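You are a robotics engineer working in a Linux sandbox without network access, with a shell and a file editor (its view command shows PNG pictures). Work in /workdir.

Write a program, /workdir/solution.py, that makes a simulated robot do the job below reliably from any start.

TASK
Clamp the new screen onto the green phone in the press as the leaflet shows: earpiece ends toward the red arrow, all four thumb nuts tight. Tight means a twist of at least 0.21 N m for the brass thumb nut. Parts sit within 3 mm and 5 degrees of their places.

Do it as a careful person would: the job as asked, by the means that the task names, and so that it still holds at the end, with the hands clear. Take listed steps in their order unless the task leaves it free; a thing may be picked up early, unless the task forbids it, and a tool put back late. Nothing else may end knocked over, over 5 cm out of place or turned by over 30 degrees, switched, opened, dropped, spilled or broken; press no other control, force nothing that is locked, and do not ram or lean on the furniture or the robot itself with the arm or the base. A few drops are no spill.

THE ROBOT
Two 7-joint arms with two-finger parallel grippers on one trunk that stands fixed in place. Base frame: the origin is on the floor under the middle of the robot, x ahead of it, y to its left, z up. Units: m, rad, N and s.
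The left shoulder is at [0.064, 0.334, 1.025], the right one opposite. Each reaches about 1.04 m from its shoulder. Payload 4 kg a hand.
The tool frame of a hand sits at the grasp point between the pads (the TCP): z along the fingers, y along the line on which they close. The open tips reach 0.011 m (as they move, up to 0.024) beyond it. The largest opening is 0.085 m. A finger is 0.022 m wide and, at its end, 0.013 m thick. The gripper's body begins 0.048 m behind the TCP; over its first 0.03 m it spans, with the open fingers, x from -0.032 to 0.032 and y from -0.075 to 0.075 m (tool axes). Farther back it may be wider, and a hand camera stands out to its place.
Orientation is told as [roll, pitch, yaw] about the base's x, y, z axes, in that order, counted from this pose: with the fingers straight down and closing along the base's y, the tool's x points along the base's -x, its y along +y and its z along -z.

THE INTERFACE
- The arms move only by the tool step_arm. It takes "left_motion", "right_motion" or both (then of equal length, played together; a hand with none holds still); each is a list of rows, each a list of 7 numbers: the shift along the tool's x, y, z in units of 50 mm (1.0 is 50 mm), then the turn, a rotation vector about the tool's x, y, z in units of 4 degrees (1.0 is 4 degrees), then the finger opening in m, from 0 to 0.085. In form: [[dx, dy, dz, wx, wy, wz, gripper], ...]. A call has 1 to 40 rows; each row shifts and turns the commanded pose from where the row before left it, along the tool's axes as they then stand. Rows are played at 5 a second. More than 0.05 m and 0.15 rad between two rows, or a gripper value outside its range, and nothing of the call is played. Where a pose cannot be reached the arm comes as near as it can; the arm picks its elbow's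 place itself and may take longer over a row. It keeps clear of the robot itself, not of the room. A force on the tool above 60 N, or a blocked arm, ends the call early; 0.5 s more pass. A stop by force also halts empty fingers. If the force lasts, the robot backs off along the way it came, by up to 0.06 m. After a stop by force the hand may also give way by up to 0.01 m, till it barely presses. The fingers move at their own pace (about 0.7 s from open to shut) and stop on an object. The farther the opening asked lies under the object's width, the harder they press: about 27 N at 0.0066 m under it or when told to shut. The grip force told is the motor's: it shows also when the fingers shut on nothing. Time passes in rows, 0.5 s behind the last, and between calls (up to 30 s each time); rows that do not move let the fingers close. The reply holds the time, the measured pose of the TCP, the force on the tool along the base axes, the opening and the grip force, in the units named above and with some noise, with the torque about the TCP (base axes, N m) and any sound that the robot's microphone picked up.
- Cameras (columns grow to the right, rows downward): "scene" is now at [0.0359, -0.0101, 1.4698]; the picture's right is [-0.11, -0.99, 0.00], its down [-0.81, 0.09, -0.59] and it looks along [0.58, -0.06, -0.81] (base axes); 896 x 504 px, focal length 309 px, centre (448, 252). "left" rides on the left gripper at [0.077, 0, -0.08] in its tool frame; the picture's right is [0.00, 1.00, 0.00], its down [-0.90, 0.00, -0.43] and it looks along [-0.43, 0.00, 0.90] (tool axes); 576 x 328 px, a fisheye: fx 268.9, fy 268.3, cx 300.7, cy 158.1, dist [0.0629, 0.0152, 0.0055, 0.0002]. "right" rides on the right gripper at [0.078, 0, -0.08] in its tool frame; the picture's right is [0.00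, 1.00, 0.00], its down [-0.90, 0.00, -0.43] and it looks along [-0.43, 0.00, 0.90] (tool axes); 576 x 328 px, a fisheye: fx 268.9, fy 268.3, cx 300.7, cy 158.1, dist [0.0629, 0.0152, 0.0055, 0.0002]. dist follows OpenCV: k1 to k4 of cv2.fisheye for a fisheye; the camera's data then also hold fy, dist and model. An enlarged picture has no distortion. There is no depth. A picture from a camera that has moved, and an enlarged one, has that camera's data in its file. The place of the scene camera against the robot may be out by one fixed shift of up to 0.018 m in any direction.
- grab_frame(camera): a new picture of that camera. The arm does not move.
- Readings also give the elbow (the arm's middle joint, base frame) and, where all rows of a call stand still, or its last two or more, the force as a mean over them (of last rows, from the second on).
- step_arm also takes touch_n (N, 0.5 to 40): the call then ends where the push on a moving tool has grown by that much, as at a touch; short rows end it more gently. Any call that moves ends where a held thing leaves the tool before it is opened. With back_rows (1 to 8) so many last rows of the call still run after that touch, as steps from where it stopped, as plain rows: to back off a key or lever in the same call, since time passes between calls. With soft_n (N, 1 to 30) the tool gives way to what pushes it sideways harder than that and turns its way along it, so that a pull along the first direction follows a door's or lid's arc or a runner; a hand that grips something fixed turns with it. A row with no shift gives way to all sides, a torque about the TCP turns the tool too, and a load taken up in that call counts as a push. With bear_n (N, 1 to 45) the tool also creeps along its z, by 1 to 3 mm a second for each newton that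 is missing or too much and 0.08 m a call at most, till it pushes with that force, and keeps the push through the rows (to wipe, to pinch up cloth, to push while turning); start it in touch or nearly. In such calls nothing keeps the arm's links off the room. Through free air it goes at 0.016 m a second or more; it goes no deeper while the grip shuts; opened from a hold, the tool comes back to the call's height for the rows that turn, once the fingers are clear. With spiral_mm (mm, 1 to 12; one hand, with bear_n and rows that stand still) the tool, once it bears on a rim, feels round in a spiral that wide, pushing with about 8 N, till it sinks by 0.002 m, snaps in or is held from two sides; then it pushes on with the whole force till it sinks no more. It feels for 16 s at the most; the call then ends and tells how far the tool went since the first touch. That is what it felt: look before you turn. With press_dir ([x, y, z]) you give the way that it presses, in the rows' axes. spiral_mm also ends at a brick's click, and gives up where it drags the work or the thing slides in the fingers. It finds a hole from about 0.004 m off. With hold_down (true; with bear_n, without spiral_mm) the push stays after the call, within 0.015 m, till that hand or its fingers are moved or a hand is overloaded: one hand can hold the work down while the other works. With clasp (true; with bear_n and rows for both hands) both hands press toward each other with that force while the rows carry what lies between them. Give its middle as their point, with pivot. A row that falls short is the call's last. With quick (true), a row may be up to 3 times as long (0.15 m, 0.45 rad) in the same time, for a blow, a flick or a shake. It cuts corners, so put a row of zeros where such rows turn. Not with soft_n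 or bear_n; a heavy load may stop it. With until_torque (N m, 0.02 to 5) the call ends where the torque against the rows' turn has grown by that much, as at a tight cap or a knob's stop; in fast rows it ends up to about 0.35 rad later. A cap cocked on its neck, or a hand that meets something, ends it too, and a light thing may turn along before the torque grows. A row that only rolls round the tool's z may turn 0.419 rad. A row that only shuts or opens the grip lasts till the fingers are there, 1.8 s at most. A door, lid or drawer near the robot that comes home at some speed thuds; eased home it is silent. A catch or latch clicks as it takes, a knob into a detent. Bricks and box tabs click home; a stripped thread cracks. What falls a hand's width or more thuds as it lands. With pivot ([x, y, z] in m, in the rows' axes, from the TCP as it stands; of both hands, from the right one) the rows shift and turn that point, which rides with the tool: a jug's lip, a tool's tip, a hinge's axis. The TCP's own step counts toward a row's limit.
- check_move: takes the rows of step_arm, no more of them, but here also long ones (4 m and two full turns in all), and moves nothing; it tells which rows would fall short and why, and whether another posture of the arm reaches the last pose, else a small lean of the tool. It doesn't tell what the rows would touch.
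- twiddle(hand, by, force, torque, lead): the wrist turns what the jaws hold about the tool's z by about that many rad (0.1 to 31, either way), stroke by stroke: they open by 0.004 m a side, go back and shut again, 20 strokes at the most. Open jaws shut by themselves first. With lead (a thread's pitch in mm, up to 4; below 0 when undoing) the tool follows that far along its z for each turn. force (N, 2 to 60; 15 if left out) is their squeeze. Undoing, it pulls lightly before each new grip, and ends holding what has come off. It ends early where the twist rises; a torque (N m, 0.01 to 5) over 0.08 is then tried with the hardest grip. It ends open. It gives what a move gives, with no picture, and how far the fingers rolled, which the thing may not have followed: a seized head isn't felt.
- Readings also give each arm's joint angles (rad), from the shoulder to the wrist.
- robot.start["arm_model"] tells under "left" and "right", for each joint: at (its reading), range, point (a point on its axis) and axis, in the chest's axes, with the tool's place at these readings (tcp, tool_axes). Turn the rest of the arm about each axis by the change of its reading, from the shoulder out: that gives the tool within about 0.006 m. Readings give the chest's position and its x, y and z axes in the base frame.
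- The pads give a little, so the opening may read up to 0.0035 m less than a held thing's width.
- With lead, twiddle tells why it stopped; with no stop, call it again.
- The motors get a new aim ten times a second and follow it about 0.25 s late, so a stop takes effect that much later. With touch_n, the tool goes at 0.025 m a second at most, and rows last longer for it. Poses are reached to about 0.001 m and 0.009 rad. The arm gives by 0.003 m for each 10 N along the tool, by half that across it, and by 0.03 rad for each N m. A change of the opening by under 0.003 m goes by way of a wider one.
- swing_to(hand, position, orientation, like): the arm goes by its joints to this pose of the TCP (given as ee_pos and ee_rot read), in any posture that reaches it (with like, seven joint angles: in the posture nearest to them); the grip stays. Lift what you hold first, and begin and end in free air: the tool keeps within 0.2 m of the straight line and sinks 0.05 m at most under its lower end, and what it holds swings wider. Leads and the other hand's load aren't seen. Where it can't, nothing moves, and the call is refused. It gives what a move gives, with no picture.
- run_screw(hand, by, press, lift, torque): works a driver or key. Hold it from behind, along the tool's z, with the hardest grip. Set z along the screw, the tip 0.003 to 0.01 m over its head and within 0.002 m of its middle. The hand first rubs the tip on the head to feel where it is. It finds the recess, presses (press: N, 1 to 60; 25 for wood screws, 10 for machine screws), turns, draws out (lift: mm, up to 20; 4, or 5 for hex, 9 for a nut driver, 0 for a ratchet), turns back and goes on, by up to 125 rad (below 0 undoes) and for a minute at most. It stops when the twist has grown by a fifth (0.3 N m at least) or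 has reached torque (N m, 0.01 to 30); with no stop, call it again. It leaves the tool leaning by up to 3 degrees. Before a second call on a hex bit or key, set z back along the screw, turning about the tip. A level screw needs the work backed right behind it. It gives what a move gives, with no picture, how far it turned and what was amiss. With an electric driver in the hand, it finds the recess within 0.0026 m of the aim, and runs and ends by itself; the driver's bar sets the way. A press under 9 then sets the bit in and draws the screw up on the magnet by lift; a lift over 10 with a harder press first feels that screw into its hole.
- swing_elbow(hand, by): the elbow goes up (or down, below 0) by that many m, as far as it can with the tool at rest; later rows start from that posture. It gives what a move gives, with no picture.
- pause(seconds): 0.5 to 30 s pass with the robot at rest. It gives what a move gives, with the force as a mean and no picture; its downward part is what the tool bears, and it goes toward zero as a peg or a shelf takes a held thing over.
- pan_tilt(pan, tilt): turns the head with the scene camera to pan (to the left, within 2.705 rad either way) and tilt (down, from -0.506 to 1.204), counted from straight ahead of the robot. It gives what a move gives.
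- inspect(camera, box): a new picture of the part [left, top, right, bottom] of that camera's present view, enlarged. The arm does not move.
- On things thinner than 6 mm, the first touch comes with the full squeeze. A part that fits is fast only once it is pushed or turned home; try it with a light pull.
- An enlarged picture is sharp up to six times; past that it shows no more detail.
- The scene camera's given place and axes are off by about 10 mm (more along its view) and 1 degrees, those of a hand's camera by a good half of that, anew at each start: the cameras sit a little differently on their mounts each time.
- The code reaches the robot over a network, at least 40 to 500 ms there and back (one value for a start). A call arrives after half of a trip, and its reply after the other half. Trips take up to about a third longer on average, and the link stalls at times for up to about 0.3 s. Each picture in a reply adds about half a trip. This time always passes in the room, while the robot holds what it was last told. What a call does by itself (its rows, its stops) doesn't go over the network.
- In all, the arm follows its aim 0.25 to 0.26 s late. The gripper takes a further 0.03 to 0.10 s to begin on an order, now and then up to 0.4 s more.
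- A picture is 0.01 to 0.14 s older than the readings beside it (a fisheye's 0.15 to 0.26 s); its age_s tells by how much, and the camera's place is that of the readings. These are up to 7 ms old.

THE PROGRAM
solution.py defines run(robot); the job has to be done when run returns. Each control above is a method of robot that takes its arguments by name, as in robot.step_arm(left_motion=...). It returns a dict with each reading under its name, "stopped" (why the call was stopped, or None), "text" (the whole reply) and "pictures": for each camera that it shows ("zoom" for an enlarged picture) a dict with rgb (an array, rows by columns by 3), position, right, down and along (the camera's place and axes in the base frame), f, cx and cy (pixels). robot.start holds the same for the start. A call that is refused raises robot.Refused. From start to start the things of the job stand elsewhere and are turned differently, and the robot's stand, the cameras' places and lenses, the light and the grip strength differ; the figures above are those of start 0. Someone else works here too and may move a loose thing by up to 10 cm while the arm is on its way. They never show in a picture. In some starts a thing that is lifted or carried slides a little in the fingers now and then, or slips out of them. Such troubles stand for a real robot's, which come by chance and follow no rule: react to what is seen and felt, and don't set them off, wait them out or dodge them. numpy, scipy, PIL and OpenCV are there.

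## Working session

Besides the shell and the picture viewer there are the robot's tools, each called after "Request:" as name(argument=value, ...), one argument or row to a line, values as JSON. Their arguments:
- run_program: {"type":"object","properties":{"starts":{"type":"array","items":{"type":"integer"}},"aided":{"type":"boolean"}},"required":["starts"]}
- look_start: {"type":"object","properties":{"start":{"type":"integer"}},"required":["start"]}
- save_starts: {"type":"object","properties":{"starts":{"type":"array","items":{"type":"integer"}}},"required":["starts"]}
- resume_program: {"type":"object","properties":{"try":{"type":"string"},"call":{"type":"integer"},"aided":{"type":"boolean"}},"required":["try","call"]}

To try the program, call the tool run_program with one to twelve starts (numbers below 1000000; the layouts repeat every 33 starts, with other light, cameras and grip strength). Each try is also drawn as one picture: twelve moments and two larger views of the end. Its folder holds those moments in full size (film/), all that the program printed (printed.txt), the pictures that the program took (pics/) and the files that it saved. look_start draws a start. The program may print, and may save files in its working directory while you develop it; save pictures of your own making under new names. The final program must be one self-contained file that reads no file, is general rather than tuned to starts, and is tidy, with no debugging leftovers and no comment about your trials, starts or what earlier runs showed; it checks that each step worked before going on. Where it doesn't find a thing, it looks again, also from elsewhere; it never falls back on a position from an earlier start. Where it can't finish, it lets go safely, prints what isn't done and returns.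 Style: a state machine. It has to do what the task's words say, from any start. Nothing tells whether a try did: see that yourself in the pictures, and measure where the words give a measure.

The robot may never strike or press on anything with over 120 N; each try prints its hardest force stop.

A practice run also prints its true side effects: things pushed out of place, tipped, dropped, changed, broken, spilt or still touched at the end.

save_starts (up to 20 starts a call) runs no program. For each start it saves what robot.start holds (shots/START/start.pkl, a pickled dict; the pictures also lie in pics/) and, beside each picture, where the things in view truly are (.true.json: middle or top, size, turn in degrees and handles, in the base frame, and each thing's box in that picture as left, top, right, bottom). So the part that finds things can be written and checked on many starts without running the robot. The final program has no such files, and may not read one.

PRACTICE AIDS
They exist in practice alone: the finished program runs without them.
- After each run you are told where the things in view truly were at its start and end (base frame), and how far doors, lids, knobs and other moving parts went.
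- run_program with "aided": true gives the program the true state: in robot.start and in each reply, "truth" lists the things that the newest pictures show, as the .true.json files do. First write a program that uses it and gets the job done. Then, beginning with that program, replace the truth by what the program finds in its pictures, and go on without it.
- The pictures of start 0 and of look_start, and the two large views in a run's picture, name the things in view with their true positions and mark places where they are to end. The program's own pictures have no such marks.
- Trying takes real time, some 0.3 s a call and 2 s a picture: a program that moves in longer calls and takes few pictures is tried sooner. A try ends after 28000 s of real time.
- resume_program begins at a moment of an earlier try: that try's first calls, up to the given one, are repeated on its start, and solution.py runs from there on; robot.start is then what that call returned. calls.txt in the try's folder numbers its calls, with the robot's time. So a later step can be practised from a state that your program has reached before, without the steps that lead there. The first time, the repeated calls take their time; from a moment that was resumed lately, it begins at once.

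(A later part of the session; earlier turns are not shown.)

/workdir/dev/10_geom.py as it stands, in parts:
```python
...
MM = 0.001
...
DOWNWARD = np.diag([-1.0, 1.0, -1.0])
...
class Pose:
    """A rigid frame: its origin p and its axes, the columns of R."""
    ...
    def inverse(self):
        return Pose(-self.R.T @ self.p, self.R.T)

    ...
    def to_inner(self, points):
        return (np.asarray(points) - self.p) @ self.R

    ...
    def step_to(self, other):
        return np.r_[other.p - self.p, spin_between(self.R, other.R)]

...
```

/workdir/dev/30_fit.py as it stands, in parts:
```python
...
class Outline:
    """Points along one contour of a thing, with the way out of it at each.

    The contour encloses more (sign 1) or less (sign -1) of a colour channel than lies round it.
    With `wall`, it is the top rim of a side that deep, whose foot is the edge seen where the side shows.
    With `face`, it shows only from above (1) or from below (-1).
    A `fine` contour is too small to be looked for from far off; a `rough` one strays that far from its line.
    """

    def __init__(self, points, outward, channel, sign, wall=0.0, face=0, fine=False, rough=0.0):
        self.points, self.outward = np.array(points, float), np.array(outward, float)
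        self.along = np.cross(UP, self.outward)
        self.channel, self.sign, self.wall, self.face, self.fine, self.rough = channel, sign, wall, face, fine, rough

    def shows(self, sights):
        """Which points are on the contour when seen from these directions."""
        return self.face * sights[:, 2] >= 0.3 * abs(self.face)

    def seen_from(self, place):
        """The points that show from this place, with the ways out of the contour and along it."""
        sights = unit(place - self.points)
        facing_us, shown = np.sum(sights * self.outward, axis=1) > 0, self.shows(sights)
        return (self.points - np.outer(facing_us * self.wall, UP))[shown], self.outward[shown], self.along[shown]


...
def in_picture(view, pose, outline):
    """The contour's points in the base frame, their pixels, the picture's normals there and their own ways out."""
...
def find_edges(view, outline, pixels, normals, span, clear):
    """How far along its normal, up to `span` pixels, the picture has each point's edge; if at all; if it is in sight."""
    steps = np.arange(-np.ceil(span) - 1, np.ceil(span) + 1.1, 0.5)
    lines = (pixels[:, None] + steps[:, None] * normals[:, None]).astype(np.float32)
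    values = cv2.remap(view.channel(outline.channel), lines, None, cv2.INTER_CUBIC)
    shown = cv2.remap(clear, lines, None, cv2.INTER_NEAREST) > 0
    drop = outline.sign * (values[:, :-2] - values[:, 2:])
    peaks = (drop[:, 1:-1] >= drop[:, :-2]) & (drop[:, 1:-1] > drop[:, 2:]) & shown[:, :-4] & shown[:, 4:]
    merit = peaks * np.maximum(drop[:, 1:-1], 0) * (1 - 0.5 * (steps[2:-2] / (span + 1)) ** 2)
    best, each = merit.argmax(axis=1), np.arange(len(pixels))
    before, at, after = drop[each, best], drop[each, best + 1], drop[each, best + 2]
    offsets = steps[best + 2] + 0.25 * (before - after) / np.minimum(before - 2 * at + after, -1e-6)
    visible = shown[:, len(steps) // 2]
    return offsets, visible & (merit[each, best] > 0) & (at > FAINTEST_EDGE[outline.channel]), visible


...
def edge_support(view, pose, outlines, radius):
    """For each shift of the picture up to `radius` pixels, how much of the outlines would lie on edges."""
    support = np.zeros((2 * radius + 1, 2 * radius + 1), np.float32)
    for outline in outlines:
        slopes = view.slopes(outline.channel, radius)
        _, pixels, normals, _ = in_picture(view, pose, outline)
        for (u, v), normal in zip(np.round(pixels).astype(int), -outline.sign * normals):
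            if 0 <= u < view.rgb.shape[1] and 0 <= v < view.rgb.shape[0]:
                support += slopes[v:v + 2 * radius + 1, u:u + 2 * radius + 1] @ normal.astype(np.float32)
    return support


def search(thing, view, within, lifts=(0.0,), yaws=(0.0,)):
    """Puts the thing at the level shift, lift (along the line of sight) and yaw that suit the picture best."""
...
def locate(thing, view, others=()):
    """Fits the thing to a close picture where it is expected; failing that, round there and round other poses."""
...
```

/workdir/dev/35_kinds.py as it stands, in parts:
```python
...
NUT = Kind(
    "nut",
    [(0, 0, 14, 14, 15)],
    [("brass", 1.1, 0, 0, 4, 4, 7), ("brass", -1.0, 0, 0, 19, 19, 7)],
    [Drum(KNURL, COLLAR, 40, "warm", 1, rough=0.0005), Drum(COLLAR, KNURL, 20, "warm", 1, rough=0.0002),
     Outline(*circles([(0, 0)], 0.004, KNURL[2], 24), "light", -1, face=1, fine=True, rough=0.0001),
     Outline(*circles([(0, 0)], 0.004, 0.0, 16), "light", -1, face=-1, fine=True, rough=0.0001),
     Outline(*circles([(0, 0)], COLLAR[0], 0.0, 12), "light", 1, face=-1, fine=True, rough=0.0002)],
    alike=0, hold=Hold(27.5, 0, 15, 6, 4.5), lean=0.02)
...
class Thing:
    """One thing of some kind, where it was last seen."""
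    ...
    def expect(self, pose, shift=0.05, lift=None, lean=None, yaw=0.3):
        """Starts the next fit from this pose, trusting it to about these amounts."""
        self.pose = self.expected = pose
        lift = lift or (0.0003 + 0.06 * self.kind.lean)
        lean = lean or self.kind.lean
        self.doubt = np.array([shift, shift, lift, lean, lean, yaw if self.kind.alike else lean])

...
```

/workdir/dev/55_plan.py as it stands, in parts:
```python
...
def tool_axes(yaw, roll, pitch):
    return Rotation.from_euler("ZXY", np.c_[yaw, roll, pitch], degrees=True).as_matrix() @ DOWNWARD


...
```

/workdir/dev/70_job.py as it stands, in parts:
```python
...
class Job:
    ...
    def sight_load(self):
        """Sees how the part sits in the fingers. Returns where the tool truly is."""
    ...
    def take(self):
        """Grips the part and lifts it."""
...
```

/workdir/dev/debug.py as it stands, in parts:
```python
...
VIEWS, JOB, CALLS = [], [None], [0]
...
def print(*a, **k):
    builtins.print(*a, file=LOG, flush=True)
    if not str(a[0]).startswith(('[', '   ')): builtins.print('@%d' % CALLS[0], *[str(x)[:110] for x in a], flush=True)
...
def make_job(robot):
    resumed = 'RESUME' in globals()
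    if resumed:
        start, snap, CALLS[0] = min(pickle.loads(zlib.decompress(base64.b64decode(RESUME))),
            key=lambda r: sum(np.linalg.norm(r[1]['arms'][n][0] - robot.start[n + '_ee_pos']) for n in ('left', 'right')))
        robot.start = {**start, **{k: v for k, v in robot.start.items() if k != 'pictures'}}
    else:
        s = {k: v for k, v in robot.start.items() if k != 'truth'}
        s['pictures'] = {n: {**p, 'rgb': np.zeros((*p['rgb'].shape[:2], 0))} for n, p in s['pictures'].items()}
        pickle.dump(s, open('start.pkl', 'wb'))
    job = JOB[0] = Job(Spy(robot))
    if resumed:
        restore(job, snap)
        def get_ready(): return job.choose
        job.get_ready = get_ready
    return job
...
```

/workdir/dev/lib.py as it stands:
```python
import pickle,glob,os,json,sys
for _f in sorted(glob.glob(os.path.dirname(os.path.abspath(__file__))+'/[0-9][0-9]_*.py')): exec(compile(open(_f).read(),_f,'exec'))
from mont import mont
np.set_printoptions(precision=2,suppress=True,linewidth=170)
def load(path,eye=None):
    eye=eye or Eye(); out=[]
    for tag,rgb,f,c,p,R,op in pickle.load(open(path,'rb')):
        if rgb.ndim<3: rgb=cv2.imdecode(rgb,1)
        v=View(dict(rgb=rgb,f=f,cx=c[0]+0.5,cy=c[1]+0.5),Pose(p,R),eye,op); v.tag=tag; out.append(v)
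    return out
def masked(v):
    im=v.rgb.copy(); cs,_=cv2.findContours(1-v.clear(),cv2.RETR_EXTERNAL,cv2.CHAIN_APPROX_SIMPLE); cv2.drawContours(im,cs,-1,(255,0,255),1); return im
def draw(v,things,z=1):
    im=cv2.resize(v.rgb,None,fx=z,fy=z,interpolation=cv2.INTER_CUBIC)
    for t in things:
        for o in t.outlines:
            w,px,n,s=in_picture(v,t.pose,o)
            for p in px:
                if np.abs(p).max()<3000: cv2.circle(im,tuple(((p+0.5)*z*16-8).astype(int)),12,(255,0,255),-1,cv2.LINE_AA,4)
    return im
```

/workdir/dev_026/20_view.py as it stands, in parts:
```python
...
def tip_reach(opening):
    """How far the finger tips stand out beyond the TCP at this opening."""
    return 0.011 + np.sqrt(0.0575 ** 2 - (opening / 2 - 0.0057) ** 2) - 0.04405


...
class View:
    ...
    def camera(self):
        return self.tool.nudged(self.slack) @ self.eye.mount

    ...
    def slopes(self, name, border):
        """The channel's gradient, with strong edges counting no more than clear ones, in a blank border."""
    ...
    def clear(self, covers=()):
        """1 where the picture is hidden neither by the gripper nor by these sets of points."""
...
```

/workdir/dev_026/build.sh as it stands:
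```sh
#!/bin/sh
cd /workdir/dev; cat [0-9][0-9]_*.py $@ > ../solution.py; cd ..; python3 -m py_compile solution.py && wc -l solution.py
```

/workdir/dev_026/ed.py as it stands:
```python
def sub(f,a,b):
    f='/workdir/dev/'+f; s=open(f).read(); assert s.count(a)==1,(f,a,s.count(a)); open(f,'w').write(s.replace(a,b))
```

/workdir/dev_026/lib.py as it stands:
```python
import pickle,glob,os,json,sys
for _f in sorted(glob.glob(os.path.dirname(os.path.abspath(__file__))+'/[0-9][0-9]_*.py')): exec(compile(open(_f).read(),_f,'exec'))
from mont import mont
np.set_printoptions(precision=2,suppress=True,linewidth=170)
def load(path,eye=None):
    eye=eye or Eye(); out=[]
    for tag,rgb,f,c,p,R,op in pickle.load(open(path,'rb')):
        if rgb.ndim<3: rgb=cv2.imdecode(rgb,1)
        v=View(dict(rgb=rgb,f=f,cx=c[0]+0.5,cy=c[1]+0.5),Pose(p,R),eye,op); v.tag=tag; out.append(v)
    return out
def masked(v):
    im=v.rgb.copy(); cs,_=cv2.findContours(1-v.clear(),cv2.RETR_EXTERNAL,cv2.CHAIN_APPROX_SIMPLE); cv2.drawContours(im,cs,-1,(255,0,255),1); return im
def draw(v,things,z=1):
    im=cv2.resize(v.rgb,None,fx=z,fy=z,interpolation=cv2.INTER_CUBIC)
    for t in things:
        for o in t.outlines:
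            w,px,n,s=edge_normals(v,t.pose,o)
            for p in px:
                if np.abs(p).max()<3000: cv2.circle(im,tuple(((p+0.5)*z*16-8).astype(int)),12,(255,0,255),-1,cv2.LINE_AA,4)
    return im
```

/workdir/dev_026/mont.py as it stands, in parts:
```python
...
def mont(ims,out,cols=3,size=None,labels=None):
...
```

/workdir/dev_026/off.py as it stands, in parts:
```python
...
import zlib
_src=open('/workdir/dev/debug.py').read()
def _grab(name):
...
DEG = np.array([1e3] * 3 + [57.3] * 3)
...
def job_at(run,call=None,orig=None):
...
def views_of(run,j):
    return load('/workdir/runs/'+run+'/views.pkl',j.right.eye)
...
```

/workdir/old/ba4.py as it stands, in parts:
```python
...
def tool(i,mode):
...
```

```bash
cd /workdir/dev && python3 - <<'EOF'
from ed import sub
sub('debug.py','''        start, snap, CALLS[0] = min(''','''        robot.start = {**robot.start, **robot.pause(seconds=0.5)}
        start, snap, CALLS[0] = min(''')
sub('debug.py','''if k != 'pictures'}}
    else:''','''if k != 'pictures'}}
        CALLS[0] += 1; pickle.dump(start, open('start.pkl', 'wb'))
    else:''')
EOF
./build.sh debug.py _resume.py
```

```text
2001 solution.py
```

Request:
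resume_program(
  try="027_start19",
  call=136,
  aided=true,
)

```text
start 19: the program ran to its end; ended at 2013 s after 425 calls; force stops 0; side effects: none; picture: runs/030_start19/film.png
truly, at the start (base frame, m): orange rubber pad middle [0.502, 0.097, 0.748], turned -160.0 degrees; screenless green phone middle [0.465, -0.059, 0.755], turned -151.0 degrees; white-edged new screen middle [0.678, -0.048, 0.752], turned 65.0 degrees; orange rubber pad middle [0.695, 0.048, 0.753], turned -46.0 degrees; clear press plate middle [0.695, -0.325, 0.757], turned -174.0 degrees; brass thumb nut middle [0.714, -0.179, 0.747], turned 171.0 degrees; brass thumb nut middle [0.492, -0.419, 0.747], turned 55.0 degrees; brass thumb nut middle [0.558, -0.359, 0.747], turned -11.0 degrees; brass thumb nut middle [0.446, -0.214, 0.747], turned 102.0 degrees; flip phone middle [0.5, 0.245, 0.748], turned -86.0 degrees; travel charger middle [0.619, 0.244, 0.748], turned -96.0 degrees
truly, at the end (base frame, m): orange rubber pad middle [0.58, -0.165, 0.769], turned -90.0 degrees; screenless green phone middle [0.58, -0.165, 0.761], turned -90.0 degrees; orange rubber pad middle [0.58, -0.165, 0.754], turned -90.0 degrees; clear press plate middle [0.58, -0.166, 0.789], turned -90.0 degrees; brass thumb nut middle [0.636, -0.117, 0.787], turned 5.0 degrees; brass thumb nut middle [0.524, -0.117, 0.787], turned 122.0 degrees; brass thumb nut middle [0.524, -0.213, 0.787], turned -62.0 degrees; brass thumb nut middle [0.636, -0.213, 0.787], turned 56.0 degrees; mailer right front ear middle [0.461, 0.43, 0.741], turned to -0.0 degrees (shut 90.0, open 0.0); flip phone middle [0.5, 0.245, 0.748], turned -86.0 degrees; mailer right inner wall middle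 [0.545, 0.358, 0.741], turned to 0.0 degrees (shut 90.0, open 0.0); mailer right wall top middle [0.545, 0.39, 0.741], turned to 0.0 degrees (shut 90.0, open 0.0); mailer right outer wall middle [0.545, 0.422, 0.741], turned to -0.0 degrees (shut 90.0, open 0.0); mailer front wall middle [0.46, 0.545, 0.741], turned to 0.0 degrees (shut 90.0, open 0.0); mailer middle [0.545, 0.545, 0.741], turned -90.0 degrees; travel charger middle [0.619, 0.244, 0.748], turned -96.0 degrees
truly, parts that move: mailer right front ear turns from 90 (shut) to 0 (open) degrees: -0 at the start, -0 to -0 on the way, -0 at the end; mailer right inner wall turns from 90 (shut) to 0 (open) degrees: 0 at the start, 0 to 0 on the way, 0 at the end; mailer right wall top turns from 90 (shut) to 0 (open) degrees: 0 at the start, 0 to 0 on the way, 0 at the end; mailer right outer wall turns from 90 (shut) to 0 (open) degrees: -0 at the start, -0 to -0 on the way, -0 at the end; mailer front wall turns from 90 (shut) to 0 (open) degrees: 0 at the start, 0 to 0 on the way, 0 at the end
@140 approach: the nut is not where it should be
@193 carry: stopped (right hand): the held thing left the tool; the commanded pose is now the measured one
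@211 take: the nut did not come up
@271 take: the nut did not come up
@289 take: the nut is not where it should be
@331 take: the nut is not where it should be
@419 take: the nut is not where it should be
@478 lower: the nut will not go in
@558 Done: the press is loaded and its four nuts are tight.
```

```bash
cd /workdir/dev; ./L 030_start19 136 560 190 | grep -v "^\[[0-9]* [0-9]*s\] twiddle" | head -130
```

```text
[137 0s] choose nut carry r c3.7 y0 p-6 r0.0 x1,0 z3.6 o40 goal [580. -255. 739.96]
[140 318s] approach m0.23 [772.22 -153.21 751.97] tilt 20.1 | true [701. -187. 747.] tilt 0 yaw 174.0 carry r c3.7 y0 p-6 r0.0 x1,0 z3.6 o40 goal [580. -255. 739.96]
approach: the nut is not where it should be
[148 346s] survey nut nut nut nut
[148 346s] choose nut carry r c0.2 y-15 p0 r0.0 x0,0 z3.6 o40 goal [635.78 -116.69 788.56]
[152 382s] approach m1.00 [700.84 -185.57 747.47] tilt 0.1 | true [701. -187. 747.] tilt 0 yaw 174.0 carry r c0.2 y15 p0 r0.0 x0,0 z3.6 o40 goal [635.78 -116.69 788.56]
[157 390s] sight_load m0.96/0.00 off [65.21 -68.05 18.47 -0.17 0.18 149.93] slip [-0.07 -0.11 1.08 0.26 0.13 0.2]
[157 390s] take width 27.6 force 23
[159 401s] sight_load m1.00/0.73 off [-1.19 -0.91 18.33 -0.02 0.29 -0.02] slip [-0.94 -0.49 2.11 0.41 0.22 0.23]
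[161 404s] sight_load m1.00/0.69 off [0.98 0. 3.53 -0.27 -0.67 -0.] slip [-1.23 -0.46 2.39 -0.09 -0.09 0.15]
[163 405s] sight_load m1.00/0.68 off [-0.79 0.54 2.67 0.14 0.12 0.05] slip [-1.23 -0.56 2.37 0.37 -0.02 0.06]
[165 406s] sight_load m1.00/0.69 off [-0.58 -0.44 4.07 -0.08 -0.05 0.08] slip [-1.12 -0.46 2.24 0.17 -0.07 -0.06]
[167 408s] sight_load m1.00/0.66 off [-0.56 -0.63 -2.52 0.14 -0.16 0.09] slip [-1.79 -0.6 2.26 0.13 -0.42 0.08]
[170 418s] start_nut caught
 STOP twiddle the twist at the wrist rose to the torque asked for
[181 593s] turn_nut m1.00 [635.5 -115.37 785.61] tilt 0.3 | true [636. -117. 787.] tilt 0 yaw 20.0
[181 593s] choose nut carry r c0.0 y-180 p0 r0.0 x0,0 z3.6 o40 goal [523.92 -212.85 788.56]
[186 606s] approach m1.00 [445.95 -213.57 747.64] tilt 1.4 | true [446. -214. 747.] tilt 0 yaw 102.0 carry r c0.0 y-180 p0 r0.0 x0,0 z3.6 o40 goal [523.92 -212.85 788.56]
[191 616s] sight_load m0.98/0.81 off [-79.03 -0.94 19.76 1.23 0.24 -0.08] slip [0.16 -0.05 -0.15 0.17 -0.21 0.05]
[191 616s] take width 27.4 force 23
 SOUND heard: thud
 STOP swing_to stopped (right hand): the held thing left the tool; the commanded pose is now the measured one
carry: stopped (right hand): the held thing left the tool; the commanded pose is now the measured one
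[201 630s] survey nut nut nut
[201 630s] choose nut carry r c0.0 y180 p0 r0.0 x0,0 z3.6 o40 goal [523.92 -212.85 788.56]
[204 642s] approach m0.99 [447.36 -156.38 747.87] tilt 179.1 | true [447. -157. 747.] tilt 180 yaw -114.0 carry r c0.0 y180 p0 r0.0 x0,0 z3.6 o40 goal [523.92 -212.85 788.56]
[204 642s] choose nut carry r c0.0 y180 p0 r0.0 x0,0 z3.6 o40 goal [523.92 -212.85 788.56]
[207 651s] approach m1.00 [557.89 -358.86 747.52] tilt 0.5 | true [558. -359. 747.] tilt 0 yaw -11.0 carry r c0.0 y180 p0 r0.0 x0,0 z3.6 o40 goal [523.92 -212.85 788.56]
 STOP step_arm stopped in row 13 (right hand): the held thing left the tool; the commanded pose is now the measured one
[211 661s] take width 18.4 force 0
take: the nut did not come up
[220 676s] survey nut nut nut
[220 676s] choose nut carry r c0.0 y150 p0 r0.0 x0,0 z3.6 o40 goal [523.92 -212.85 788.56]
[224 692s] approach m0.96 [559.24 -351.7 747.48] tilt 0.2 | true [559. -352. 747.] tilt 0 yaw -14.0 carry r c0.0 y-150 p0 r0.0 x0,0 z3.6 o40 goal [523.92 -212.85 788.56]
[229 701s] sight_load m0.94/0.81 off [34.62 -139.23 19.84 -0.15 0.08 29.92] slip [0.58 0.27 0.08 0.32 0.11 -0.19]
[229 701s] take width 27.0 force 28
[233 708s] sight_load m1.00/0.76 off [-1.31 0.04 18.28 -0.11 -0.08 -0.01] slip [1.59 0.87 1.3 0.25 0.33 -0.43]
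[235 711s] sight_load m1.00/0.81 off [-0.65 -0.56 3.04 0.24 0.14 0.24] slip [1.76 1.11 1.69 0.07 -0.06 -0.72]
[237 712s] sight_load m1.00/0.79 off [-0.49 0.37 3.89 -0.14 0.17 0.22] slip [1.9 1.06 1.82 0.47 0.11 -0.69]
[239 714s] sight_load m1.00/0.78 off [-1.73 -0. -3.3 -0.1 0.26 -0.03] slip [2.35 1.32 1.59 0.58 -0.07 -0.47]
[241 715s] sight_load m1.00/0.78 off [-1.83 0.05 -2.98 0.07 0.3 -0.26] slip [2.47 1.46 1.46 0.42 -0.18 -0.25]
[243 717s] sight_load m1.00/0.79 off [-0.74 0.66 2.75 0.28 0.16 -0.15] slip [2.3 1.42 1.29 0.19 -0.24 0.17]
[245 718s] sight_load m1.00/0.75 off [-0.75 -0.32 3.92 0.3 0.1 -0.31] slip [2.27 1.44 1.25 0.1 -0.19 0.32]
[247 720s] sight_load m0.96/0.77 off [-1.09 -0.07 -2.31 -0.33 -0.04 -0.08] slip [2.57 1.58 1.17 0.32 -0.29 0.66]
[250 730s] start_nut caught
 STOP twiddle the twist at the wrist rose to the torque asked for
[261 906s] turn_nut m1.00 [524.25 -212.32 786.4] tilt 0.4 | true [524. -213. 787.] tilt 0 yaw -49.0
[261 906s] choose nut carry r c0.1 y-105 p0 r0.0 x0,0 z3.6 o40 goal [635.92 -212.69 788.56]
[267 926s] approach m1.00 [491.83 -417.71 747.55] tilt 0.7 | true [492. -419. 747.] tilt 0 yaw 55.0 carry r c0.1 y-120 p0 r0.0 x0,0 z3.6 o40 goal [635.92 -212.69 788.56]
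 STOP step_arm stopped in row 11 (right hand): the held thing left the tool; the commanded pose is now the measured one
[271 936s] take width 18.9 force 0
take: the nut did not come up
[281 955s] survey nut nut
[281 955s] choose nut carry r c11.9 y30 p132 r0.0 x-7,-4 z7.7 o40 goal [572.79 42.21 756.46]
[284 975s] approach m0.93 [446.73 -156.9 747.75] tilt 179.6 | true [447. -157. 747.] tilt 180 yaw -114.0 carry r c3.1 y30 p132 r0.0 x-7,-4 z7.8 o40 goal [572.79 42.21 756.46]
[289 986s] sight_load m0.61/0.75 off [-127.6 -200.82 66.21 94.84 -72.01 -119.8] slip [-0. -0. 0. 0. 0. 0.]
[289 986s] take width 27.7 force 23
take: the nut is not where it should be
[300 1010s] survey nut nut
[300 1010s] choose nut carry r c12.3 y60 p144 r0.0 x-3,-5 z9.2 o40 goal [572.79 42.21 756.46]
[303 1031s] approach m0.96 [447.54 -157.01 747.83] tilt 179.3 | true [447. -158. 747.] tilt 180 yaw -114.0 carry r c3.3 y45 p150 r0.0 x-4,-4 z10.5 o40 goal [572.79 42.21 756.46]
[308 1042s] sight_load m0.80/0.75 off [-125.62 -198.45 67.11 91.06 -90. -126.2] slip [0.32 0.26 -2.07 -0.03 0.26 -0.05]
[308 1042s] take width 27.6 force 28
 REFUSED swing_to it found no way there; nothing moved
 REFUSED swing_to it found no way there; nothing moved
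 REFUSED swing_to it found no way there; nothing moved
[313 1064s] sight_load m1.00/0.75 off [-0.69 1.05 67.8 -3.03 -3.05 -0.18] slip [-1.18 -0.96 -0.28 3.1 -2.71 -0.04]
[315 1069s] sight_load m0.82/0.75 off [0.27 -0.6 3.48 3.65 3.73 0.12] slip [0.62 0.55 -2.33 -0.96 0.94 -0.11]
[317 1071s] sight_load m0.82/0.75 off [-0.42 -0.17 3.87 -0.22 -0.35 -0.07] slip [0.53 0.49 -2.2 -0.5 0.67 -0.15]
[319 1074s] sight_load m0.80/0.75 off [-0.09 -0.59 1.54 -0.02 -0.15 0.24] slip [0.49 0.37 -2.18 -0.86 0.7 -0.19]
[321 1079s] choose nut carry r c4.7 y-0 p60 r0.0 x-6,0 z6.9 o40 goal [580. -10. 742.91]
[326 1099s] approach m0.77 [579.22 36.91 756.53] tilt 90.5 | true [578. 37. 757.] tilt 90 yaw 45.0 carry r c1.1 y0 p60 r0.0 x-6,-0 z6.9 o40 goal [580. -10. 742.91]
[331 1118s] sight_load m0.45/0.75 off [-8.02 53.57 78.84 35.58 85.39 -35.24] slip [0. 0. 0. 0. 0. 0.]
[331 1118s] take width 27.5 force 27
take: the nut is not where it should be
[342 1140s] survey nut nut
[342 1140s] choose nut carry r c6.9 y-180 p-42 r0.0 x-4,-0 z5.3 o40 goal [580. -10. 742.91]
[345 1163s] approach m0.78 [577.96 36.69 756.58] tilt 90.9 | true [579. 37. 757.] tilt 90 yaw 44.0 carry r c3.3 y-179 p-42 r0.0 x-4,-0 z5.3 o40 goal [580. -10. 742.91]
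[350 1180s] sight_load m1.00/0.75 off [-7.06 51.65 75.56 35.16 83.57 -35.91] slip [2.44 0.22 0.38 -0.02 -2.3 0.26]
[350 1180s] take width 27.1 force 28
[353 1190s] sight_load m1.00/0.75 off [-0.79 0.13 65.41 -0.08 0.9 0.04] slip [2.24 0.22 0.06 -0.07 -1.59 0.31]
[355 1196s] sight_load m1.00/0.75 off [-0.73 -0.44 3.4 -0.03 0.27 -0.03] slip [1.33 0.15 -0.19 0. -1.31 0.26]
[357 1200s] choose nut carry r c0.0 y180 p0 r0.0 x0,0 z3.6 o40 goal [635.92 -212.69 788.56]
[360 1211s] approach m0.93 [578.11 -10.73 750.43] tilt 0.2 | true [578. -11. 750.] tilt 0 yaw 75.0 carry r c0.0 y-180 p0 r0.0 x0,0 z3.6 o40 goal [635.92 -212.69 788.56]
[365 1221s] sight_load m1.00/0.75 off [-58.88 201.57 19.52 -0.54 0.13 -0.08] slip [0.35 -0.2 0.2 0.55 -0.38 0.09]
[365 1221s] take width 27.3 force 22
[369 1227s] sight_load m1.00/0.62 off [-1.2 0.25 19.32 -0.27 0.04 -0.03] slip [1.03 -0.18 0.88 0.84 -0.36 0.28]
[371 1230s] sight_load m1.00/0.64 off [0.24 -0.05 3.23 0.22 -0.03 -0.12] slip [1.33 -0.15 1.23 0.81 -0.42 0.35]
[373 1231s] sight_load m1.00/0.64 off [-1.19 -0.04 -2.93 -0.04 0.1 -0.04] slip [1.89 -0.11 1.41 0.8 -0.43 0.28]
[376 1242s] start_nut caught
 STOP twiddle the twist at the wrist rose to the torque asked for
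[387 1426s] turn_nut m1.00 [635.84 -212.72 786.89] tilt 0.3 | true [636. -213. 787.] tilt 0 yaw 66.0
[387 1426s] choose nut carry r c9.9 y180 p120 r0.0 x6,-0 z13.5 o40 goal [572.79 42.21 756.46]
[393 1448s] approach m0.68 [475.99 -433.12 753.71] tilt 91.6 | true [476. -434. 754.] tilt 90 yaw 159.0 carry r c1.4 y180 p126 r0.0 x5,-0 z14.1 o40 goal [572.79 42.21 756.46]
[398 1464s] sight_load m0.73/0.67 off [-100.35 -465.54 64.46 1.62 0.44 -66.8] slip [-0.4 6.47 0.03 -0.41 -0.11 0.31]
[398 1464s] take width 28.2 force 23
[403 1472s] sight_load m0.94/0.67 off [4.88 4.28 60.73 0.07 0.18 -0.52] slip [-4.65 -0.12 -0.19 -0.9 -0.38 0.24]
[405 1476s] sight_load m0.97/0.67 off [0.09 0.47 2.96 0.24 0.17 0.06] slip [-4.21 -0.06 -0.24 -0.83 -0.47 0.07]
[407 1478s] sight_load m0.97/0.67 off [-0.53 -0.12 -3.04 0.17 -0. 0.03] slip [-3.87 -0.18 -0.35 -0.81 -0.64 0.32]
[409 1483s] choose nut carry r c4.7 y-0 p60 r0.0 x-6,0 z6.9 o40 goal [580. -10. 742.91]
[414 1502s] approach m0.80 [578.24 34.28 756.54] tilt 90.6 | true [578. 34. 757.] tilt 90 yaw -135.0 carry r c1.1 y0 p60 r0.0 x-6,-0 z6.9 o40 goal [580. -10. 742.91]
[419 1522s] sight_load m0.47/0.67 off [-7.71 51.16 78.24 35.4 85.68 -34.92] slip [0. 0. 0. 0. 0. 0.]
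[419 1522s] take width 27.3 force 27
take: the nut is not where it should be
[430 1544s] survey nut
[430 1544s] choose nut carry r c6.9 y-180 p-42 r0.0 x-4,-0 z5.3 o40 goal [580. -10. 742.91]
[433 1568s] approach m0.98 [576.73 35. 756.51] tilt 88.8 | true [577. 34. 757.] tilt 90 yaw -135.0 carry r c3.0 y-179 p-42 r0.0 x-4,-0 z5.3 o40 goal [580. -10. 742.91]
[438 1578s] sight_load m0.91/0.67 off [-8.91 51.29 77.1 35.56 85.22 -35.29] slip [1.63 0.06 0.89 0.19 1.67 0.07]
[438 1578s] take width 27.4 force 28
[441 1588s] sight_load m0.96/0.67 off [0.61 -0.29 65.14 -0.22 0.13 0.01] slip [2.55 0.03 0.91 0.21 1.8 -0.06]
[443 1594s] sight_load m0.83/0.67 off [0.31 0.26 2.06 0.18 -0.71 0.08] slip [2.98 0.13 1.24 0.09 1.07 -0.11]
[445 1599s] choose nut carry r c0.0 y180 p0 r0.0 x0,0 z3.6 o40 goal [523.78 -116.85 788.56]
[448 1611s] approach m0.95 [578.29 -9.71 750.44] tilt 0.2 | true [578. -10. 750.] tilt 0 yaw -165.0 carry r c0.0 y-180 p0 r0.0 x0,0 z3.6 o40 goal [523.78 -116.85 788.56]
[453 1621s] sight_load m1.00/0.67 off [53.82 107.08 18.4 0.36 0.33 -45.08] slip [-0.19 0.21 0.2 -0.51 0.07 0.18]
[453 1621s] take width 26.9 force 23
[455 1625s] sight_load m1.00/0.67 off [-1.7 -0.94 18.14 0.06 -0.35 -0.] slip [1.62 0.34 2.08 -0.52 0.37 -0.01]
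[457 1627s] sight_load m1.00/0.61 off [-0.44 -0.44 3.4 0.11 -0.08 0.1] slip [2. 0.34 2.5 -0.27 0.51 -0.04]
[459 1630s] sight_load m0.98/0.60 off [-1.19 -1.52 -3.72 -0.26 -0.49 -0.03] slip [2.11 0.17 2.47 0.19 0.61 0.11]
[461 1631s] sight_load m0.98/0.59 off [-1.45 -2.02 -3.96 -0.71 -0.38 -0.16] slip [2.48 0.07 2.88 0.42 0.15 0.16]
[463 1633s] sight_load m1.00/0.60 off [1.3 0.25 4.22 -0.18 0.13 -0.] slip [2.19 -0.04 2.47 0.9 0.31 0.5]
[465 1634s] sight_load m1.00/0.62 off [-0.33 -0.62 3.76 0.23 -0.25 -0.24] slip [2.38 -0.08 2.7 1.1 0.47 0.73]
[467 1636s] sight_load m1.00/0.59 off [-1.34 -1.37 -3.63 -0.59 -0.58 -0.18] slip [3.37 -0.46 1.47 2.29 0.44 0.65]
[469 1638s] sight_load m0.98/0.59 off [-1.22 -1.51 -3.61 -0.96 -1.05 -0.08] slip [3.41 -0.61 1.4 2.88 0.51 0.57]
[471 1639s] sight_load m0.95/0.58 off [-1.05 -1.35 -3.41 -0.86 -1.3 0.01] slip [3.43 -0.62 0.89 3. 0.73 0.49]
[473 1641s] sight_load m0.95/0.58 off [-1.11 -1.45 -3.39 -1.23 -1.35 0.07] slip [3.55 -0.69 0.95 3.28 0.51 0.4]
[475 1642s] sight_load m0.91/0.57 off [-0.94 -1.42 -3.26 -1.15 -1.43 0.17] slip [3.55 -0.69 0.7 3.28 0.6 0.32]
[477 1644s] sight_load m0.93/0.57 off [-0.98 -1.59 -2.96 -0.98 -1.74 0.23] slip [3.84 -0.71 0.69 3.38 0.99 0.26]
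lower: the nut will not go in
[490 1671s] survey nut
[490 1671s] choose nut carry r c0.1 y-150 p0 r0.0 x0,0 z3.6 o40 goal [523.78 -116.85 788.56]
```

```bash
cd /workdir/dev && python3 - <<'EOF'
from off import *
j=job_at('030_start19'); V=views_of('030_start19',j)
ims=[];lab=[]
for c in (289,308,315,326,331,350,393,398,419,453,455,459):
    v=min(V,key=lambda v:abs(int(v.tag.split()[0])-c)); ims.append(masked(v)); lab.append(v.tag+' f%.0f'%v.f)
mont(ims,'/tmp/v.png',4,450,lab)
EOF
grep -A4 "nut carry" ../runs/027_start12/log.txt | grep -B1 -A2 "take" | grep sight_load | cut -c1-160 | sed 's/  */ /g'
```

```text
[141 353s] sight_load m1.00/0.84 off [115.02 -30.06 20.03 -1.78 0.35 90.01] slip [-1.51 0.8 -0.03 0.66 0.36 -0.12]
[143 359s] sight_load m0.97/0.89 off [ 0. -0.32 19.23 0.05 0.11 0.03] slip [-1.82 0.89 0.22 0.74 0.13 0.09]
[171 571s] sight_load m1.00/0.79 off [ 9.4 -92.39 19.2 0.27 0.98 0.01] slip [ 0.27 0.02 0.55 -0.39 -0.22 -0.05]
[175 577s] sight_load m1.00/0.80 off [-1.47 -0.22 18.79 0.17 -0.17 0.03] slip [ 0.92 0.07 1.2 -0.52 -0.11 -0.09]
[203 793s] sight_load m0.86/0.67 off [-152.58 -164.09 20.15 0.07 1.33 0.01] slip [ 0.04 -0.16 -0.64 0.11 -0.46 -0.06]
[205 796s] sight_load m1.00/0.62 off [-0.87 -0.15 19.08 -0.06 0.11 0.02] slip [ 0.4 -0.12 -0.31 0.08 -0.31 -0.29]
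[247 1033s] sight_load m0.98/0.66 off [ 59.55 -232.73 67.64 -0.26 0.59 180.01] slip [0.47 0.43 0.86 0.03 0.49 0.13]
[249 1040s] sight_load m0.96/0.66 off [-0.31 -0.32 67.18 -1.65 0.85 -0. ] slip [ 0.83 1.04 2.03 -1.68 1.4 0.13]
[264 1068s] sight_load m0.87/0.66 off [-63.6 -95.99 20.99 0.1 1.55 0.01] slip [ 0.28 0.06 -0.74 -0.16 1.1 0. ]
[268 1074s] sight_load m0.97/0.67 off [-1.32 -0.02 18.58 0.88 -0.02 0.04] slip [-0.53 -0.36 0.13 0.81 0.86 -0.09]
```

View /tmp/v.png

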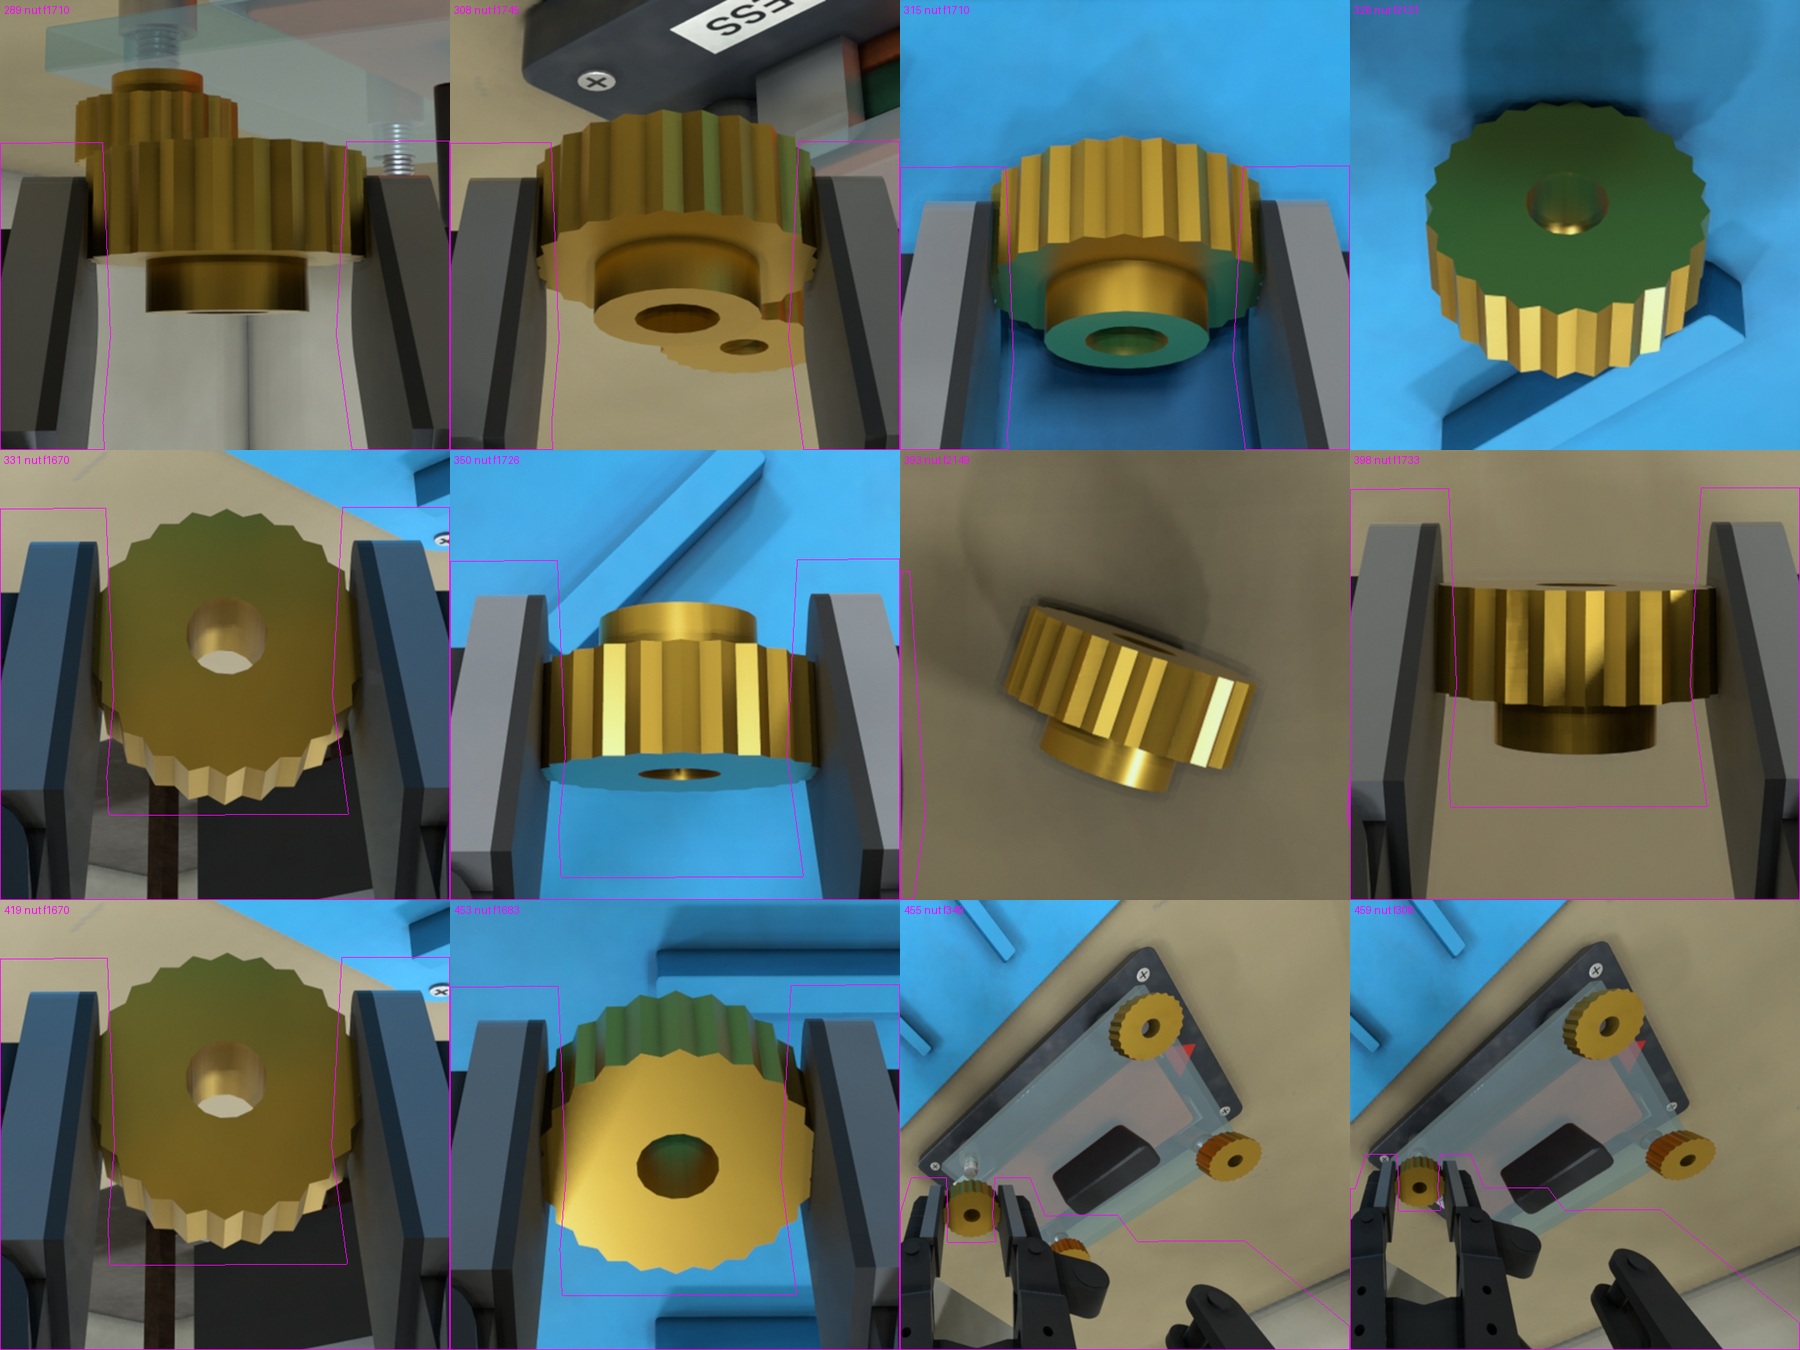

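```bash
cd /workdir/dev && python3 - <<'EOF'
from ed import sub
sub('30_fit.py','''    The contour encloses more (sign 1) or less (sign -1) of a colour channel than lies round it.
''','''    The contour encloses more (sign 1) or less (sign -1) of a colour channel than lies round it, or either (sign 0).
''')
sub('30_fit.py','''    def shows(self, sights):
        """Which points''','''    def contrast(self, inside_less_outside):
        return self.sign * inside_less_outside if self.sign else np.abs(inside_less_outside)

    def shows(self, sights):
        """Which points''')
sub('30_fit.py','drop = outline.sign * (values[:, :-2] - values[:, 2:])','drop = outline.contrast(values[:, :-2] - values[:, 2:])')
sub('30_fit.py','''astype(int), -outline.sign * normals):''','''astype(int), normals.astype(np.float32)):''')
sub('30_fit.py','''support += slopes[v:v + 2 * radius + 1, u:u + 2 * radius + 1] @ normal.astype(np.float32)''','''support += outline.contrast(slopes[v:v + 2 * radius + 1, u:u + 2 * radius + 1] @ -normal)''')
sub('35_kinds.py','KNURL[2], 24), "light", -1','KNURL[2], 24), "light", 0')
sub('35_kinds.py','0.0, 16), "light", -1, face','0.0, 16), "light", 0, face')
sub('35_kinds.py','0.0, 12), "light", 1, face','0.0, 12), "light", 0, face')
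EOF
python3 t_nut3.py | awk '{print $2,$3,$8,$9,$10}' | tr '\n' ';'; cat > t_hand.py <<'EOF'
from off import *
def detail(n,v):
    out=[]
    for o in n.outlines:
        w,px,nr,ow=in_picture(v,n.pose,o)
        if len(w)==0: continue
        scale=v.f/np.median(v.camera.to_inner(w)[:,2])
        off,f,vis=find_edges(v,o,px,nr,max(2.5,MM*scale),v.clear())
        for s in (1,-1):
            k=f&(s*nr[:,1]<-0.3)
            out.append('%.2f(%d)'%(np.median(off[k])/scale*1e3 if k.any() else 0,k.sum()))
    return ' '.join(out)+' sc %.1f'%(scale*MM)
for run in sys.argv[1:]:
    j=job_at(run); V=views_of(run,j); log=open('/workdir/runs/%s/log.txt'%run).read()
    for m in re.finditer(r'approach.*y(-?\d+) p-?0 r-?0.0 x-?0,-?0 z3\.\d o40.*\n\[(\d+) .*sight_load.*\n.*take.*\n\[(\d+) .*sight_load',log):
        a,b=[[v for v in V if int(v.tag.split()[0])==int(c)][0] for c in m.groups()[1:]]
        held=Pose([0,0,tip_reach(0.0275)+0.0032],DOWNWARD); res=[]
        for v in (a,b):
            n=Thing(NUT,v.tool@held); n.expect(n.pose,shift=0.005,lift=0.003,lean=0.05); locate(n,v)
            h=v.tool.inverse()@n.pose
            if v is b: n.pose=v.tool@held; print('    low zoom residuals at close pose',detail(n,v))
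            held=h; res.append(h.p*1e3)
        print(run,m.group(2),res[0],res[1]-res[0])
EOF
python3 t_hand.py 030_start19 027_start12 027_start0
```

```text
52 m0.96 tilt 163 az;54 m0.96 tilt 163 az;56 m1.00 tilt 163 az;78 m1.00 tilt 154 az;80 m0.97 tilt 154 az;82 m0.91 tilt 154 az;104 m0.90 tilt 18 az;106 m0.93 tilt 17 az;108 m0.93 tilt 19 az;61 m0.99 tilt 161 az;63 m1.00 tilt 161 az;65 m1.00 tilt 160 az;130 m0.96 ] tilt 159;132 m0.99 tilt 159 az;134 m0.97 tilt 159 az;139 m1.00 tilt 179 az;144 m0.53 tilt 91 az;273 m1.00 tilt 179 az;417 m0.99 tilt 179 az;    low zoom residuals at close pose -0.20(13) -0.02(13) -0.14(10) 0.01(11) sc 3.5
030_start19 157 [-0.21  0.03 28.25] [-1.    0.14  1.  ]
    low zoom residuals at close pose -0.25(13) -0.07(13) -0.11(11) -0.05(11) sc 3.6
030_start19 229 [-0.56  0.09 27.04] [-0.97  0.08  1.15]
    low zoom residuals at close pose -0.17(13) 0.06(13) -0.10(10) 0.02(11) sc 4.2
030_start19 365 [-0.49  0.03 27.25] [-0.9   0.17  0.9 ]
    low zoom residuals at close pose -0.36(13) -0.09(12) -0.17(10) -0.02(11) sc 2.7
030_start19 453 [ 0.01 -0.04 27.5 ] [-1.38  0.09  1.63]
    low zoom residuals at close pose -0.54(13) -0.18(12) -0.20(11) -0.04(11) sc 2.7
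030_start19 498 [-1.57 -0.01 27.73] [-1.84  0.08  2.13]
    low zoom residuals at close pose -0.26(13) -0.16(4) -0.07(11) 0.02(11) sc 3.4
027_start12 141 [-2.09 -0.22 27.21] [-0.75 -0.02  0.87]
    low zoom residuals at close pose -0.21(13) -0.07(9) -0.12(10) 0.01(11) sc 3.5
027_start12 171 [-0.85 -0.16 28.23] [-0.81 -0.02  0.94]
    low zoom residuals at close pose -0.14(13) 0.04(6) -0.08(11) 0.02(11) sc 4.1
027_start12 203 [-0.7  -0.1  27.06] [-0.32  0.04  0.38]
    low zoom residuals at close pose -0.19(13) -0.29(5) -0.10(10) -0.01(11) sc 2.9
027_start12 264 [-0.5  -0.11 26.84] [-0.8  -0.08  1.  ]
    low zoom residuals at close pose -0.08(15) 0.00(0) -0.10(9) 0.00(0) sc 4.1
027_start0 192 [-1.37 -0.08 27.11] [-0.19 -0.13  0.08]
    low zoom residuals at close pose -0.05(13) 0.00(0) -0.09(10) 0.00(0) sc 3.6
027_start0 240 [-0.48 -0.09 27.1 ] [-0.16  0.09  0.02]
    low zoom residuals at close pose -0.04(13) 0.00(0) -0.09(10) 0.00(0) sc 4.1
027_start0 274 [-0.22 -0.19 27.22] [-0.04  0.08 -0.09]
    low zoom residuals at close pose 0.06(13) 0.00(0) 0.06(10) 0.00(0) sc 3.1
027_start0 302 [-0.55 -0.08 27.34] [-0.08 -0.12  0.24]
```

```bash
cd /workdir/dev && cat > t_hand2.py <<'EOF'
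from off import *
run=sys.argv[1]
j=job_at(run); V=views_of(run,j); log=open('/workdir/runs/%s/log.txt'%run).read()
ims=[];lab=[]
for blk in log.split('approach')[1:]:
    m=re.search(r'carry r c\S+ y(-?\d+) p(-?\d+) r(\S+) x(-?\d+),(-?\d+) z(\S+) o40',blk.split('\n')[0])
    if not m or m.group(2) in ('0','-0'): continue
    y,p,r,x0,y0,z=map(float,m.groups()); R=tool_axes([y],[r],[p])[0]
    held=Pose(np.array([x0,y0,z])*MM-tip_reach(0.033)*R[:,2],R).inverse(); s=''
    for c in re.findall(r'\[(\d+) \S+ sight_load',blk):
        v=[v for v in V if int(v.tag.split()[0])==int(c)][0]
        n=Thing(NUT,v.tool@held); n.expect(n.pose,shift=0.005,lift=0.003,lean=0.05); locate(n,v)
        s+=' %s m%.2f %s'%(c,n.match,(held.step_to(v.tool.inverse()@n.pose)*DEG).round(1))
        if n.match<0.85: ims.append(draw(v,[n])); lab.append('%s %.2f'%(c,n.match))
    print(p,s)
mont(ims,'/tmp/v.png',4,400,lab)
EOF
python3 t_hand2.py 030_start19 | sed 's/  */ /g'
```

```text
-6.0 
132.0 289 m0.54 [ 0.4 -0.3 2. 0. 0.7 -0. ]
150.0 308 m0.86 [ 0.7 0. 1.9 -0.2 -0. 0.1] 313 m0.96 [ 0.4 0. 2.2 -0.1 0.1 0.1] 315 m0.87 [ 0.4 0. 2.1 0.1 -0.5 -0. ] 317 m0.85 [ 0.5 0. 2. -0.1 -0.4 0.1] 319 m0.82 [ 0.4 0. 2. 0.1 -0.8 -0.1]
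60.0 331 m0.72 [-0.5 0. 1.7 0. 0.1 0. ]
-42.0 350 m1.00 [-0.5 0. -0.4 -0.1 -0.7 0. ] 353 m1.00 [-0.8 -0. -0.2 0. -0.6 -0.1] 355 m1.00 [-0.6 -0. -0.3 -0. -0.7 -0. ]
126.0 398 m0.73 [-0.5 6.5 0.5 -0.3 0. 0.3] 403 m1.00 [-0.6 -0.1 1.5 -0.4 -1.1 0.5] 405 m1.00 [-0.7 -0.1 1.6 -0.4 -1. 0.5] 407 m1.00 [-0.8 -0.1 1.8 -0.4 -1. 0.5]
60.0 419 m0.67 [-0.1 0. 2.1 -0. -0. -0.1]
-42.0 438 m0.97 [ 0.2 0.1 1.7 -0.2 1.4 0.1] 441 m1.00 [-0.2 0. 2.1 -0.1 1.6 0.1] 443 m0.83 [-0.5 0.1 2.5 -0. 0.9 0. ]
```

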